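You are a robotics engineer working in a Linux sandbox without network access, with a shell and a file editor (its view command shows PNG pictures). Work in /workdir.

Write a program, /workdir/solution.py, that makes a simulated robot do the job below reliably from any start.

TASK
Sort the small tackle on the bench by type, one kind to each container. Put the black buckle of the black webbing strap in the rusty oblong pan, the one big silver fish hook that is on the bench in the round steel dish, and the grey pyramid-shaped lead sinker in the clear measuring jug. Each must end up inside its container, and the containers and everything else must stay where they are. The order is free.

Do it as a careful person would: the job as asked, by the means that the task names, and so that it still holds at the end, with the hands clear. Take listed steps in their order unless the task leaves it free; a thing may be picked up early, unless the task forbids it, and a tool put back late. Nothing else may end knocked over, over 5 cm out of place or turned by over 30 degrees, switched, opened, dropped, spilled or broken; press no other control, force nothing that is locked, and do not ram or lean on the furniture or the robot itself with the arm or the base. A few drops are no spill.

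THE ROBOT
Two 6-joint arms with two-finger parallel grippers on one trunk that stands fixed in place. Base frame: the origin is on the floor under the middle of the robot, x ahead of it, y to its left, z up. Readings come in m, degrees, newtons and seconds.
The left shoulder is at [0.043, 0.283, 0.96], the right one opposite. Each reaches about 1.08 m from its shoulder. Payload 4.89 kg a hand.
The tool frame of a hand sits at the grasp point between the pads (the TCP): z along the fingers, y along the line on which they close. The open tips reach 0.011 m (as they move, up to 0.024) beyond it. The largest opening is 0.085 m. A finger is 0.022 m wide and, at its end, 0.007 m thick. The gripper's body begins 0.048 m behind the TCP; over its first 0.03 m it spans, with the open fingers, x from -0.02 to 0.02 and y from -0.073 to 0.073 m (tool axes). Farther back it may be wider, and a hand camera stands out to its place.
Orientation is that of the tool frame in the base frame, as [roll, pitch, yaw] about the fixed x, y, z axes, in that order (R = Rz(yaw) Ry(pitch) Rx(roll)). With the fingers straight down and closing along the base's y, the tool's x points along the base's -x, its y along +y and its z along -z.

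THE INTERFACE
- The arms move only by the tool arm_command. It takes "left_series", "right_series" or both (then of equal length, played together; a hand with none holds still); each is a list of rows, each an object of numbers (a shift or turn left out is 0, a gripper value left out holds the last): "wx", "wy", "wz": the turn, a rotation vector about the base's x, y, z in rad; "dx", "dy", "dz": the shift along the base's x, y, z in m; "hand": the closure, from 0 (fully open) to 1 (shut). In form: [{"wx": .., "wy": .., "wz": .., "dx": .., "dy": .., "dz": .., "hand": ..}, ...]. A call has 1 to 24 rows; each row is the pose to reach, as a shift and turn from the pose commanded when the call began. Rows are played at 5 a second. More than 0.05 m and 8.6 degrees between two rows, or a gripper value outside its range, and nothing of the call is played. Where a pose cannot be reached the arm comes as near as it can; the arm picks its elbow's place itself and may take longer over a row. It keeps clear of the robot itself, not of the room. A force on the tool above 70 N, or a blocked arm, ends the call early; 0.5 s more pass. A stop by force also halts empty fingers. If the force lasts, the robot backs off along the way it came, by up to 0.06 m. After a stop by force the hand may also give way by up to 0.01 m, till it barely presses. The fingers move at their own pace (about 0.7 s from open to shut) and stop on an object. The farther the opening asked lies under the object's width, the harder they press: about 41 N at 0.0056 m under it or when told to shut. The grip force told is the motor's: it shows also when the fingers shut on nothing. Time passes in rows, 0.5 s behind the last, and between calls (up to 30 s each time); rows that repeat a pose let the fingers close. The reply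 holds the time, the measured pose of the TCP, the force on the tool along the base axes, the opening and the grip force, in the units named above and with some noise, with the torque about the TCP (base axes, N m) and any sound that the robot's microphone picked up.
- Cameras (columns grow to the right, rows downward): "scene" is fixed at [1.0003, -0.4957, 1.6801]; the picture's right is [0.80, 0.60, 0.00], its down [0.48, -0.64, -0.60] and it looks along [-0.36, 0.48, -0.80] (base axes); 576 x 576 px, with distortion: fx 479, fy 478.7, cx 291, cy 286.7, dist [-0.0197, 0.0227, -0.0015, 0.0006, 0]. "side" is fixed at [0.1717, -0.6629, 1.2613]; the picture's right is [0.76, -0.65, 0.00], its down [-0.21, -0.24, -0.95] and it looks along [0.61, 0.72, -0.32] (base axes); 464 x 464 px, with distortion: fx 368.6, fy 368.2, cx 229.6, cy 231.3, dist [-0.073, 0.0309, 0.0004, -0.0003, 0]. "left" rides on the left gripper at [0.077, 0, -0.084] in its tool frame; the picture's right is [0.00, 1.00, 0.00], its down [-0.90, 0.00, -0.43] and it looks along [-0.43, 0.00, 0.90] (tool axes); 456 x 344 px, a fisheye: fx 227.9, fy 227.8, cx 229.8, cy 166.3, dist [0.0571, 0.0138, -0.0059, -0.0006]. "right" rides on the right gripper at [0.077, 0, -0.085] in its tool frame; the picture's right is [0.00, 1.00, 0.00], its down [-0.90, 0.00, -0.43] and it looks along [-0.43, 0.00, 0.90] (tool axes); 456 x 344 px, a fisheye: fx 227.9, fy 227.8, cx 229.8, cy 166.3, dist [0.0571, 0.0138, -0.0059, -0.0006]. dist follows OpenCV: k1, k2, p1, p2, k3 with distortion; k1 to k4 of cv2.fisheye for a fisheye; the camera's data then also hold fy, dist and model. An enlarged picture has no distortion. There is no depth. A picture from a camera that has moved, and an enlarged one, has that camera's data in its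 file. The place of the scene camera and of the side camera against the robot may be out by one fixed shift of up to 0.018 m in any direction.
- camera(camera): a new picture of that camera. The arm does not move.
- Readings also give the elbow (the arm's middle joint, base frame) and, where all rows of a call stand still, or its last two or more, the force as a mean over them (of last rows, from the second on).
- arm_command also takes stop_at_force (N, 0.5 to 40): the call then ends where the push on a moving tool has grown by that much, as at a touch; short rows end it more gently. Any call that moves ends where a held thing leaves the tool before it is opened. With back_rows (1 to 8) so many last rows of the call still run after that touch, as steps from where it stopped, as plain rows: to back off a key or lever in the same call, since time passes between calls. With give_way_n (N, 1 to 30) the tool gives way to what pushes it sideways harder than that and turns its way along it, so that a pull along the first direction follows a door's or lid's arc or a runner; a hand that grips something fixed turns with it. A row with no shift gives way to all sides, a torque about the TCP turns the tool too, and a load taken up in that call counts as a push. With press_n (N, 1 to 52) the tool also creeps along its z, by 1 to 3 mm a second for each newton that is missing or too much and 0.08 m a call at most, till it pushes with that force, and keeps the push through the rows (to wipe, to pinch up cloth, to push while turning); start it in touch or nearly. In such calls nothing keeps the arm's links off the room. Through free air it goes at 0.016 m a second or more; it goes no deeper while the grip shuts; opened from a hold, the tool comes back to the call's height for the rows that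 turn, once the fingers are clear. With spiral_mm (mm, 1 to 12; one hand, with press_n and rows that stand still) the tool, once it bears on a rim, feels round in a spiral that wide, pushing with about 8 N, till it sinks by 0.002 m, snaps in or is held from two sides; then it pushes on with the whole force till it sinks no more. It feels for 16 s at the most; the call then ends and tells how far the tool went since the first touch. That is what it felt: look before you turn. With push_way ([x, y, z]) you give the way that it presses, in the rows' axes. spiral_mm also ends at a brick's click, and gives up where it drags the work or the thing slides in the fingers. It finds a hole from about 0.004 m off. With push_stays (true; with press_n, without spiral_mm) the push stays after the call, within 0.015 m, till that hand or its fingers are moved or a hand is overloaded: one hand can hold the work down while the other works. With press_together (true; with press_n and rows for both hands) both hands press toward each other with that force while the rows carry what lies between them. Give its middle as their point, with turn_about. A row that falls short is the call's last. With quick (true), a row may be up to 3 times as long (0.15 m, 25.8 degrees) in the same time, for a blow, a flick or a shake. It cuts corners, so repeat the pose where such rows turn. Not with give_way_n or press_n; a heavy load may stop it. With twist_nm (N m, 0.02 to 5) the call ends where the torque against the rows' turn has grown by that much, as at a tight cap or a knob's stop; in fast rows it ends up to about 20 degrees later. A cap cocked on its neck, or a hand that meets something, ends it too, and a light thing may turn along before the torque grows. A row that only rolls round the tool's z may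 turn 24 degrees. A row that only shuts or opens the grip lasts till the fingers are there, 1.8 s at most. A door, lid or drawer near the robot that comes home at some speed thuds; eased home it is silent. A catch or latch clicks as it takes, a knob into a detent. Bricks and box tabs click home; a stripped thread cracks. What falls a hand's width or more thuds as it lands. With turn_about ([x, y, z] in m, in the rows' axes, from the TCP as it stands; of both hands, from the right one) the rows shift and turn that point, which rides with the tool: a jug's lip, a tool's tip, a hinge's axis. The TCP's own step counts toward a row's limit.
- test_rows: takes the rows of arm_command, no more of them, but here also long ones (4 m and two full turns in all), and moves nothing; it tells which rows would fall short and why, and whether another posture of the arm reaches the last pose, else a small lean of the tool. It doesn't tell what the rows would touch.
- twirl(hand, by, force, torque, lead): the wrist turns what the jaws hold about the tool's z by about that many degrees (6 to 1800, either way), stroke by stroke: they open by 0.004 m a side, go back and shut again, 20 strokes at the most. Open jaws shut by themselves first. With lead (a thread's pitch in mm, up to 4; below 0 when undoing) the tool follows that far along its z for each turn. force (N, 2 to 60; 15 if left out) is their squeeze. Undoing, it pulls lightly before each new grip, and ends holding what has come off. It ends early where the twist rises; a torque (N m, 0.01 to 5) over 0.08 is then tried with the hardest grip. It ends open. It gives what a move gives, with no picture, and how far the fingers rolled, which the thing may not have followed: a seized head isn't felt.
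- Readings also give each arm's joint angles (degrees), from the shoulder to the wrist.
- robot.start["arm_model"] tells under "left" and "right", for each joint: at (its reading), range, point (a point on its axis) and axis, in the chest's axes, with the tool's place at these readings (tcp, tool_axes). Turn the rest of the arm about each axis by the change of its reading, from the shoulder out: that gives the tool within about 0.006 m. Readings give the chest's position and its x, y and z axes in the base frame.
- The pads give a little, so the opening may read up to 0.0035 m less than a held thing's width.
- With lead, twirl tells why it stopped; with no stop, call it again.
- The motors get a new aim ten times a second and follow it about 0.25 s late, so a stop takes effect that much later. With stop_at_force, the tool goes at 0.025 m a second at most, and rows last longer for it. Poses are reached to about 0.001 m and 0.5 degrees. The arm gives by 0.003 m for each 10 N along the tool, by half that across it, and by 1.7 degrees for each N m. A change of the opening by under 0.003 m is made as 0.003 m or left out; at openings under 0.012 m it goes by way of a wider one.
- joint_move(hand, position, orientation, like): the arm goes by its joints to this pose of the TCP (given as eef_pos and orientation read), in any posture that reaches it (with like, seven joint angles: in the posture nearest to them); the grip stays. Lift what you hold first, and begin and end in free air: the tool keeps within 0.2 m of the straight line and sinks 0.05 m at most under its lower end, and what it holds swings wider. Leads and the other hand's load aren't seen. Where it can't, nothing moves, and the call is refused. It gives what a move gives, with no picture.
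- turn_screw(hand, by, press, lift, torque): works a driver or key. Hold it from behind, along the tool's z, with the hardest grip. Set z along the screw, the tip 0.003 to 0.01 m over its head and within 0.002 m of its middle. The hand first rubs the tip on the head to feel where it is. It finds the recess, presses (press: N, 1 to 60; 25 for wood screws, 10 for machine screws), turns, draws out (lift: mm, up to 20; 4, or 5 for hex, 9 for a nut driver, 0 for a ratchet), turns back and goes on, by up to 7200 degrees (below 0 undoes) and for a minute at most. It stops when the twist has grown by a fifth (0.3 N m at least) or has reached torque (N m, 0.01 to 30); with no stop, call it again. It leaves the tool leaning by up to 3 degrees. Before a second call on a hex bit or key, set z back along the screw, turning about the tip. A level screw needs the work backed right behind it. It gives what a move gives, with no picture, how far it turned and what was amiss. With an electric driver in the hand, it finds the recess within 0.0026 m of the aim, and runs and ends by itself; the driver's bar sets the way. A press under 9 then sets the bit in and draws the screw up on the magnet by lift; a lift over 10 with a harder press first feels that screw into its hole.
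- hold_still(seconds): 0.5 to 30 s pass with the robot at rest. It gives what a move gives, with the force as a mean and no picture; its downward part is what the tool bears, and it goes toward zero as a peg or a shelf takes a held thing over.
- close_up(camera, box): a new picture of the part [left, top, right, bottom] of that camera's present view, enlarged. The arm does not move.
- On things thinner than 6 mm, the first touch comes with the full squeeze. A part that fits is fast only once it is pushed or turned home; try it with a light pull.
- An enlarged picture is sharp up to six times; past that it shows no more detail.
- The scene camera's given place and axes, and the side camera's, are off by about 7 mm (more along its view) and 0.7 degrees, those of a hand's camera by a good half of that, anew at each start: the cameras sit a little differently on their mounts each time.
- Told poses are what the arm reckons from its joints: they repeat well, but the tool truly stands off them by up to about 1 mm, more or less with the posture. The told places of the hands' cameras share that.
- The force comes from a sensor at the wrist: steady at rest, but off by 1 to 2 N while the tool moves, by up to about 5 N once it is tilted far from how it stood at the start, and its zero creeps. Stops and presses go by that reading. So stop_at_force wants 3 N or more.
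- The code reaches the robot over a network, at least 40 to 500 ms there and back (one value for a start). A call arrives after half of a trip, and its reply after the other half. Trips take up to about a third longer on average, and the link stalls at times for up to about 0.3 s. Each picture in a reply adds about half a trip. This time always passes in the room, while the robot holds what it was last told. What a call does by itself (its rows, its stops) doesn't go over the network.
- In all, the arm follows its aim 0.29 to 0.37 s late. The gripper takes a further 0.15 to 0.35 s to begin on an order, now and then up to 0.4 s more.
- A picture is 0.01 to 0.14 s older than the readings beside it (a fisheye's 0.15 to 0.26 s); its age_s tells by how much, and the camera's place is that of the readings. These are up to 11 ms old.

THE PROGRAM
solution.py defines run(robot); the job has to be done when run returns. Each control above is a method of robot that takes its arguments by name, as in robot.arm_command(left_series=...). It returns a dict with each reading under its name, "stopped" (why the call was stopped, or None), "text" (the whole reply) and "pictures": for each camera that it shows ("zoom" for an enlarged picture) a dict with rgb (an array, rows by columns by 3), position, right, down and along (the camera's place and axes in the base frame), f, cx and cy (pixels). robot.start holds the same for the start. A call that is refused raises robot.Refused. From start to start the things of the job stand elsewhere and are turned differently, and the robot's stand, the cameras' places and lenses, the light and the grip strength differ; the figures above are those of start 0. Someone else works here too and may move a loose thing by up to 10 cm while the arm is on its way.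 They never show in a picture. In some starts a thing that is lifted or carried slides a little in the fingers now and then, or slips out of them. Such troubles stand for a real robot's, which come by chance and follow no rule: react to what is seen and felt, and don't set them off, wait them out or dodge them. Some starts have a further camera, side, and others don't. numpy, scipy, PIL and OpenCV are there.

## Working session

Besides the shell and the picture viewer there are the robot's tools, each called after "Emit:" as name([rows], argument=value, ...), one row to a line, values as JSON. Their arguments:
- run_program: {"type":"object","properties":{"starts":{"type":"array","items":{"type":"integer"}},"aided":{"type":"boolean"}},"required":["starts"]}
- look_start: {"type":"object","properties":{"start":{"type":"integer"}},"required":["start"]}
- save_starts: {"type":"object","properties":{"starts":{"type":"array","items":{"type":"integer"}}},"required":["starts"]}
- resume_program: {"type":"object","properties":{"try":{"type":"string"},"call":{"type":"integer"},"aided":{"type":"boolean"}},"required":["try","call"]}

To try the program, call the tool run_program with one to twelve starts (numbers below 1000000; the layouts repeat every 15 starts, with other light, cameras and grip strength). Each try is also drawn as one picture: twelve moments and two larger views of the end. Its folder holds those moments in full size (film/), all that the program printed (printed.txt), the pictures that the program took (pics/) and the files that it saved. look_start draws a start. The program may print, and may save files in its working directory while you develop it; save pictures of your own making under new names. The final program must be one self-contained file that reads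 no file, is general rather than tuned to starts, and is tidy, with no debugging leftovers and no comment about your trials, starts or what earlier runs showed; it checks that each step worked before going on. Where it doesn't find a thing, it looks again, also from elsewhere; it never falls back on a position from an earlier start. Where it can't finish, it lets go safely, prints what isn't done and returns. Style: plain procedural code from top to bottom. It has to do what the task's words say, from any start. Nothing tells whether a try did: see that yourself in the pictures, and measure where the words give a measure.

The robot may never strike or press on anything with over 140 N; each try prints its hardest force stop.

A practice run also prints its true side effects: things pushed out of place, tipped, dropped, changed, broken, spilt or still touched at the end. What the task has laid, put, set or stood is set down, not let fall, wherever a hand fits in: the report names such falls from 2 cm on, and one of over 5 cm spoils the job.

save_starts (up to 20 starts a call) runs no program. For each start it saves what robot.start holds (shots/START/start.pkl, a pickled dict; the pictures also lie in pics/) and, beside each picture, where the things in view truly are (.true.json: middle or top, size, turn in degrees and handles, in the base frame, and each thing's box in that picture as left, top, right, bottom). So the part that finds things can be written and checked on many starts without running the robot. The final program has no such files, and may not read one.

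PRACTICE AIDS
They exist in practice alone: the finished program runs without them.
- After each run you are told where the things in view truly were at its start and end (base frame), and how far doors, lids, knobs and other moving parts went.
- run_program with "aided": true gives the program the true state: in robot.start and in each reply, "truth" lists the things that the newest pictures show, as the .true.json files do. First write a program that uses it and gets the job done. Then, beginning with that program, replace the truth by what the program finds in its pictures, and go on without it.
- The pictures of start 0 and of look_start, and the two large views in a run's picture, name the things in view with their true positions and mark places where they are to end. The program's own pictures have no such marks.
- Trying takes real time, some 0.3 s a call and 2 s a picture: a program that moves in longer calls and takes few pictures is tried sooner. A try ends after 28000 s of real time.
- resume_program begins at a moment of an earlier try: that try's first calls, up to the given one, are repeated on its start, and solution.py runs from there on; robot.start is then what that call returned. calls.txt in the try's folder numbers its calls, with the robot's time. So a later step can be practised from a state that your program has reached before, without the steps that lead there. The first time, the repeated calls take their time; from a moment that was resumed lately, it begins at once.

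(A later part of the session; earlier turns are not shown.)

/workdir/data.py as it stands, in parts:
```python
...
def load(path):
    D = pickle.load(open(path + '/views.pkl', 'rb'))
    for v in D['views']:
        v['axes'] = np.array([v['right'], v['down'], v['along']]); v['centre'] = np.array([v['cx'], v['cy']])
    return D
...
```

View /workdir/tmp/a.png

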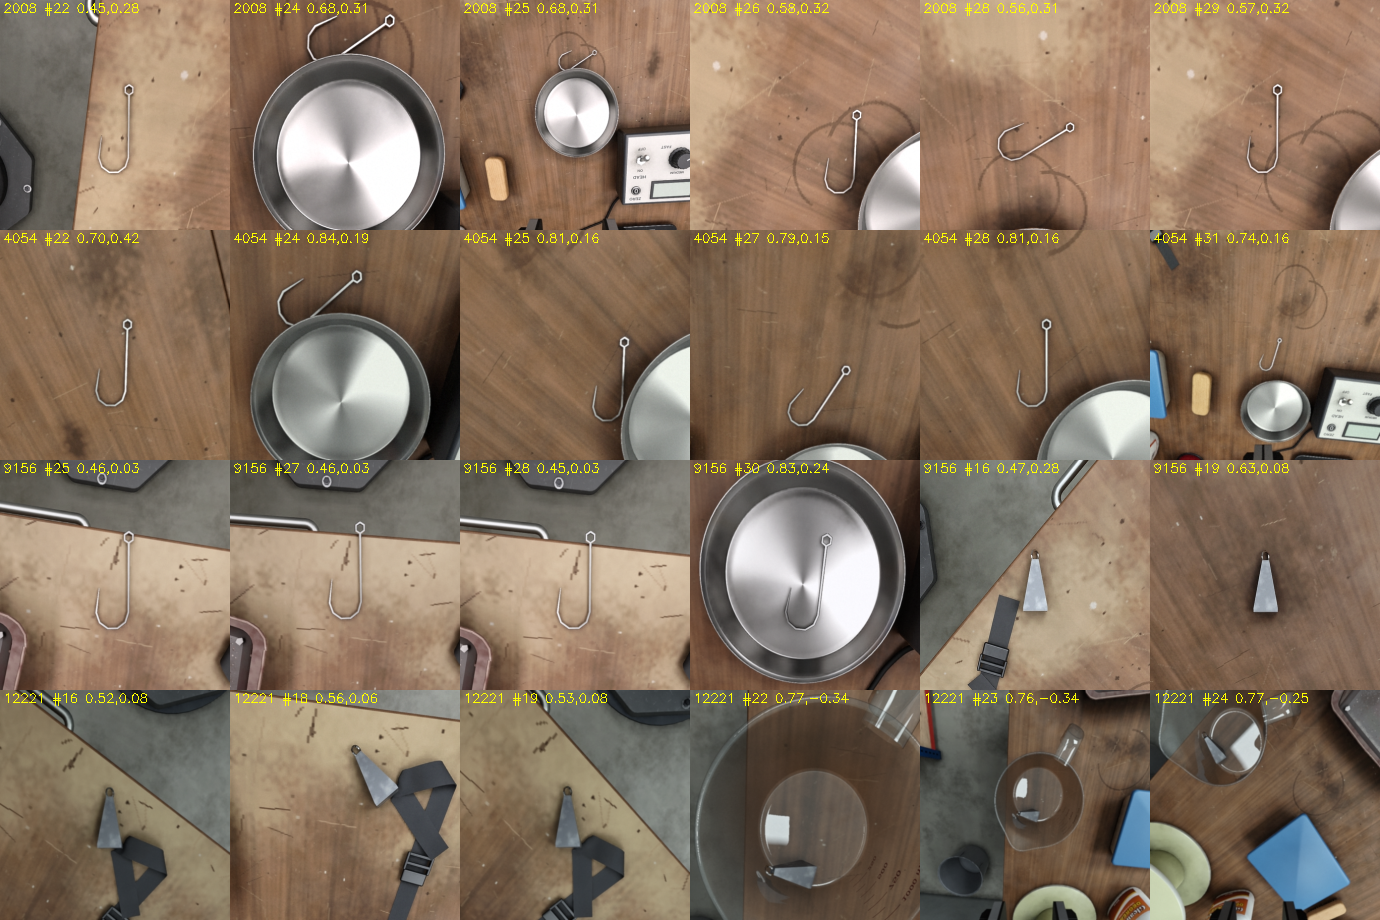

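Emit:
run_program(starts=[13240,14262,15284])

```text
start 13240: the program ran to its end; ended at 546 s after 254 calls; force stops 0; side effects: none; picture: runs/035_start13240/film.png
truly, at the start (base frame, m): strap buckle middle [0.532, 0.065, 0.799], turned 155.0 degrees; rusty loaf pan middle [0.578, -0.258, 0.823], turned -62.0 degrees; big fishing hook middle [0.6, 0.351, 0.796], turned -103.0 degrees; steel parts dish middle [0.781, 0.248, 0.815], turned 164.0 degrees; small lead pyramid sinker middle [0.542, 0.321, 0.803], turned 172.0 degrees; measuring jug middle [0.808, -0.317, 0.866], turned -20.0 degrees; black webbing strap middle [0.499, 0.07, 0.797], its own corners [[0.577, 0.034, 0.795], [0.585, 0.05, 0.795], [0.521, 0.075, 0.796], [0.513, 0.091, 0.796]], 87% lying open; blue tub lid middle [0.837, -0.089, 0.851], turned -91.0 degrees
truly, at the end (base frame, m): strap buckle middle [0.596, -0.293, 0.806], turned 173.0 degrees; rusty loaf pan middle [0.578, -0.258, 0.823], turned -62.0 degrees; big fishing hook middle [0.754, 0.152, 0.81], turned -40.0 degrees; steel parts dish middle [0.755, 0.153, 0.815], turned 164.0 degrees; small lead pyramid sinker middle [0.817, -0.309, 0.805], turned 53.0 degrees; measuring jug middle [0.809, -0.32, 0.866], turned -20.0 degrees
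truly, parts that move: drive head switch turns from 0 (shut) to 48 (open) degrees: -0 at the start, -0 to -0 on the way, -0 at the end; speed dial turns from 0 (shut) to 240 (open) degrees: 0 at the start, 0 to 0 on the way, 0 at the end; counter zero key slides from 0 (shut) to 2 (open) mm: -0 at the start, -0 to -0 on the way, -0 at the end; take-up switch turns from 0 (shut) to 48 (open) degrees: -0 at the start, -0 to -0 on the way, -0 at the end; tool drawer slides from 0 (shut) to 320 (open) mm: 0 at the start, 0 to 0 on the way, 0 at the end; power switch turns from 0 (shut) to 48 (open) degrees: -0 at the start, -0 to -0 on the way, -0 at the end; kitchen scale tare button slides from 0 (shut) to 2 (open) mm: -0 at the start, -0 to -0 on the way, -0 at the end; degreaser bottle trigger turns from 0 (shut) to 20 (open) degrees: -0 at the start, -0 to -0 on the way, -0 at the end
The sinker lies in the jug.
The hook lies in the dish.
The buckle lies in the pan.

start 14262: the program ran to its end; ended at 313 s after 140 calls; force stops 0; side effects: none; picture: runs/035_start14262/film.png
truly, at the start (base frame, m): strap buckle middle [0.571, 0.096, 0.81], turned -9.0 degrees; rusty loaf pan middle [0.598, -0.123, 0.834], turned 161.0 degrees; big fishing hook middle [0.464, 0.041, 0.807], turned 99.0 degrees; steel parts dish middle [0.702, 0.259, 0.827], turned -162.0 degrees; small lead pyramid sinker middle [0.483, 0.227, 0.815], turned 50.0 degrees; measuring jug middle [0.85, -0.219, 0.877], turned 114.0 degrees; drive head switch middle [0.764, 0.407, 0.895], turned to -0.0 degrees (shut 0.0, open 48.0); black webbing strap middle [0.604, 0.1, 0.808], its own corners [[0.519, 0.113, 0.806], [0.517, 0.096, 0.806], [0.586, 0.085, 0.807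], [0.6, 0.073, 0.807]], 88% lying open
truly, at the end (base frame, m): strap buckle middle [0.635, -0.134, 0.814], turned 50.0 degrees; rusty loaf pan middle [0.598, -0.123, 0.834], turned 161.0 degrees; big fishing hook middle [0.703, 0.26, 0.822], turned 100.0 degrees; steel parts dish middle [0.702, 0.259, 0.827], turned -162.0 degrees; small lead pyramid sinker middle [0.822, -0.227, 0.834], turned 7.0 degrees; measuring jug middle [0.85, -0.219, 0.877], turned 113.0 degrees
truly, parts that move: drive head switch turns from 0 (shut) to 48 (open) degrees: -0 at the start, -0 to -0 on the way, -0 at the end; speed dial turns from 0 (shut) to 240 (open) degrees: 0 at the start, 0 to 0 on the way, 0 at the end; counter zero key slides from 0 (shut) to 2 (open) mm: -0 at the start, -0 to -0 on the way, -0 at the end; take-up switch turns from 0 (shut) to 48 (open) degrees: -0 at the start, -0 to -0 on the way, -0 at the end; tool drawer slides from 0 (shut) to 320 (open) mm: 0 at the start, 0 to 0 on the way, 0 at the end; power switch turns from 0 (shut) to 48 (open) degrees: -0 at the start, -0 to -0 on the way, -0 at the end; degreaser bottle trigger turns from 0 (shut) to 20 (open) degrees: -0 at the start, -0 to -0 on the way, -0 at the end; kitchen scale tare button slides from 0 (shut) to 2 (open) mm: -0 at the start, -0 to -0 on the way, -0 at the end
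The sinker lies in the jug.
The hook lies in the dish.
The buckle lies in the pan.

start 15284: the program ran to its end; ended at 342 s after 138 calls; force stops 0; side effects: none; picture: runs/035_start15284/film.png
truly, at the start (base frame, m): strap buckle middle [0.507, 0.098, 0.8], turned -150.0 degrees; rusty loaf pan middle [0.562, -0.182, 0.822], turned 114.0 degrees; big fishing hook middle [0.703, 0.223, 0.797], turned 14.0 degrees; steel parts dish middle [0.864, 0.32, 0.816], turned 4.0 degrees; small lead pyramid sinker middle [0.461, 0.199, 0.804], turned -23.0 degrees; measuring jug middle [0.806, -0.226, 0.867], turned 179.0 degrees; drive head switch middle [0.761, 0.474, 0.885], turned to -0.0 degrees (shut 0.0, open 48.0); speed dial middle [0.763, 0.543, 0.876], turned to 0.0 degrees (shut 0.0, open 240.0); black webbing strap middle [0.484, 0.075, 0.798], its own corners [[0.558, 0.117, 0.795], [0.549, 0.133, 0.795], [0.489, 0.097, 0.796], [0.471, 0.099, 0.796]], 88% lying open; take-up switch middle [0.749, 0.609, 0.885], turned to -0.0 degrees (shut 0.0, open 48.0)
truly, at the end (base frame, m): strap buckle middle [0.578, -0.219, 0.804], turned -149.0 degrees; rusty loaf pan middle [0.562, -0.182, 0.822], turned 114.0 degrees; big fishing hook middle [0.866, 0.318, 0.811], turned 16.0 degrees; steel parts dish middle [0.864, 0.32, 0.816], turned 4.0 degrees; small lead pyramid sinker middle [0.825, -0.214, 0.806], turned -65.0 degrees; measuring jug middle [0.806, -0.226, 0.867], turned 179.0 degrees
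truly, parts that move: drive head switch turns from 0 (shut) to 48 (open) degrees: -0 at the start, -0 to -0 on the way, -0 at the end; speed dial turns from 0 (shut) to 240 (open) degrees: 0 at the start, 0 to 0 on the way, 0 at the end; take-up switch turns from 0 (shut) to 48 (open) degrees: -0 at the start, -0 to -0 on the way, -0 at the end; tool drawer slides from 0 (shut) to 320 (open) mm: 0 at the start, 0 to 0 on the way, 0 at the end; degreaser bottle trigger turns from 0 (shut) to 20 (open) degrees: -0 at the start, -0 to -0 on the way, -0 at the end; power switch turns from 0 (shut) to 48 (open) degrees: -0 at the start, -0 to -0 on the way, -0 at the end; counter zero key slides from 0 (shut) to 2 (open) mm: -0 at the start, -0 to -0 on the way, -0 at the end; kitchen scale tare button slides from 0 (shut) to 2 (open) mm: -0 at the start, -0 to -0 on the way, -0 at the end
The sinker lies in the jug.
The hook lies in the dish.
The buckle lies in the pan.
```

```bash
cd /workdir && cat > t_re.py <<'EOF'
import glob, json, cv2, numpy as np
for s in (13240, 14262, 15284):
    C = [l.split()[-1] for l in open(f'runs/035_start{s}/calls.txt')]
    runs = [len(x) for x in ''.join('c' if c == 'close_up' else 'a' for c in C).split('c')]; print(s, runs[14:])
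    if s == 13240: R = runs
tiles = []
def tile(p, text):
    j = json.load(open(p[:-4] + '.json')); t = cv2.resize(cv2.imread(p), (150, 150), interpolation=cv2.INTER_AREA)
    cv2.putText(t, f"{text} {j['position'][0]:.2f},{j['position'][1]:.2f}", (2, 11), 0, 0.38, (0, 255, 255)); tiles.append(t)
P = sorted(glob.glob('runs/035_start13240/pics/*_zoom.png'))
for i in range(14, len(P)): tile(P[i], f'#{i} +{R[i]}')
for s in (14262, 15284):
    P = sorted(glob.glob(f'runs/035_start{s}/pics/*_zoom.png'))
    for i in (-5, -3, -1): tile(P[i], str(s))
tiles += [tiles[0] * 0] * (-len(tiles) % 10)
cv2.imwrite('tmp/a.png', np.vstack([np.hstack(tiles[i:i + 10]) for i in range(0, len(tiles), 10)]))
EOF
python t_re.py; md5sum solution.py main.py; grep -nE "open\(|pickle|truth|DEV|start [0-9]|imwrite" solution.py
```

```text
13240 [1, 2, 3, 14, 2, 2, 2, 14, 2, 3, 15, 2, 2, 2, 15, 1, 2, 1, 10, 6, 1, 3, 1, 1, 14, 1, 2, 1, 16, 1, 3, 2, 3, 15, 1, 2, 1, 3, 1, 3, 1, 2]
14262 [1, 2, 3, 11, 6, 1, 2, 2, 1, 1, 16, 1, 3, 2, 1, 16, 1, 2, 1, 3, 1, 3, 1, 2]
15284 [1, 2, 3, 11, 6, 1, 3, 1, 1, 15, 1, 3, 2, 3, 15, 1, 2, 1, 3, 1, 3, 1, 2]
5a4a5b878f3c443a52fcb785f2d4540d  solution.py
5a4a5b878f3c443a52fcb785f2d4540d  main.py
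```

View /workdir/tmp/a.png

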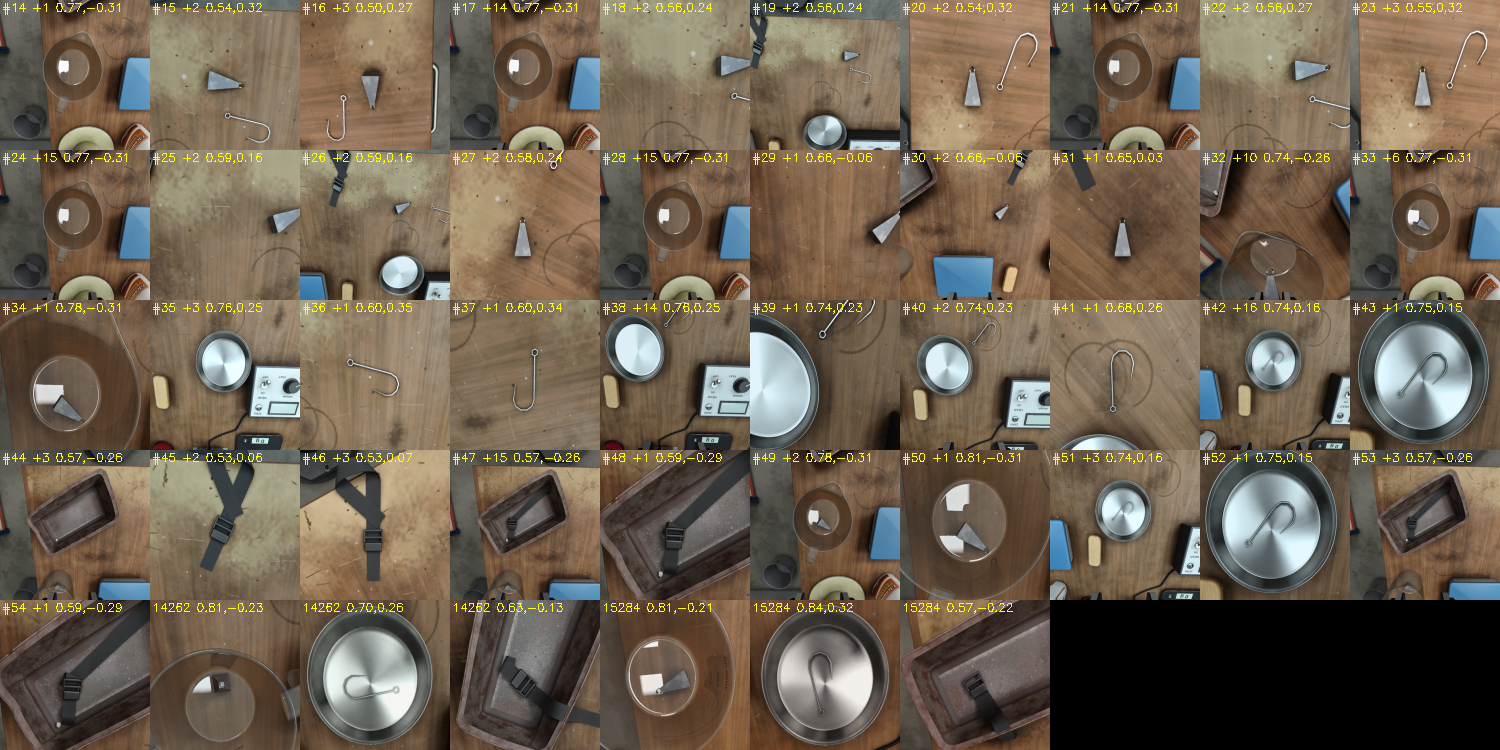

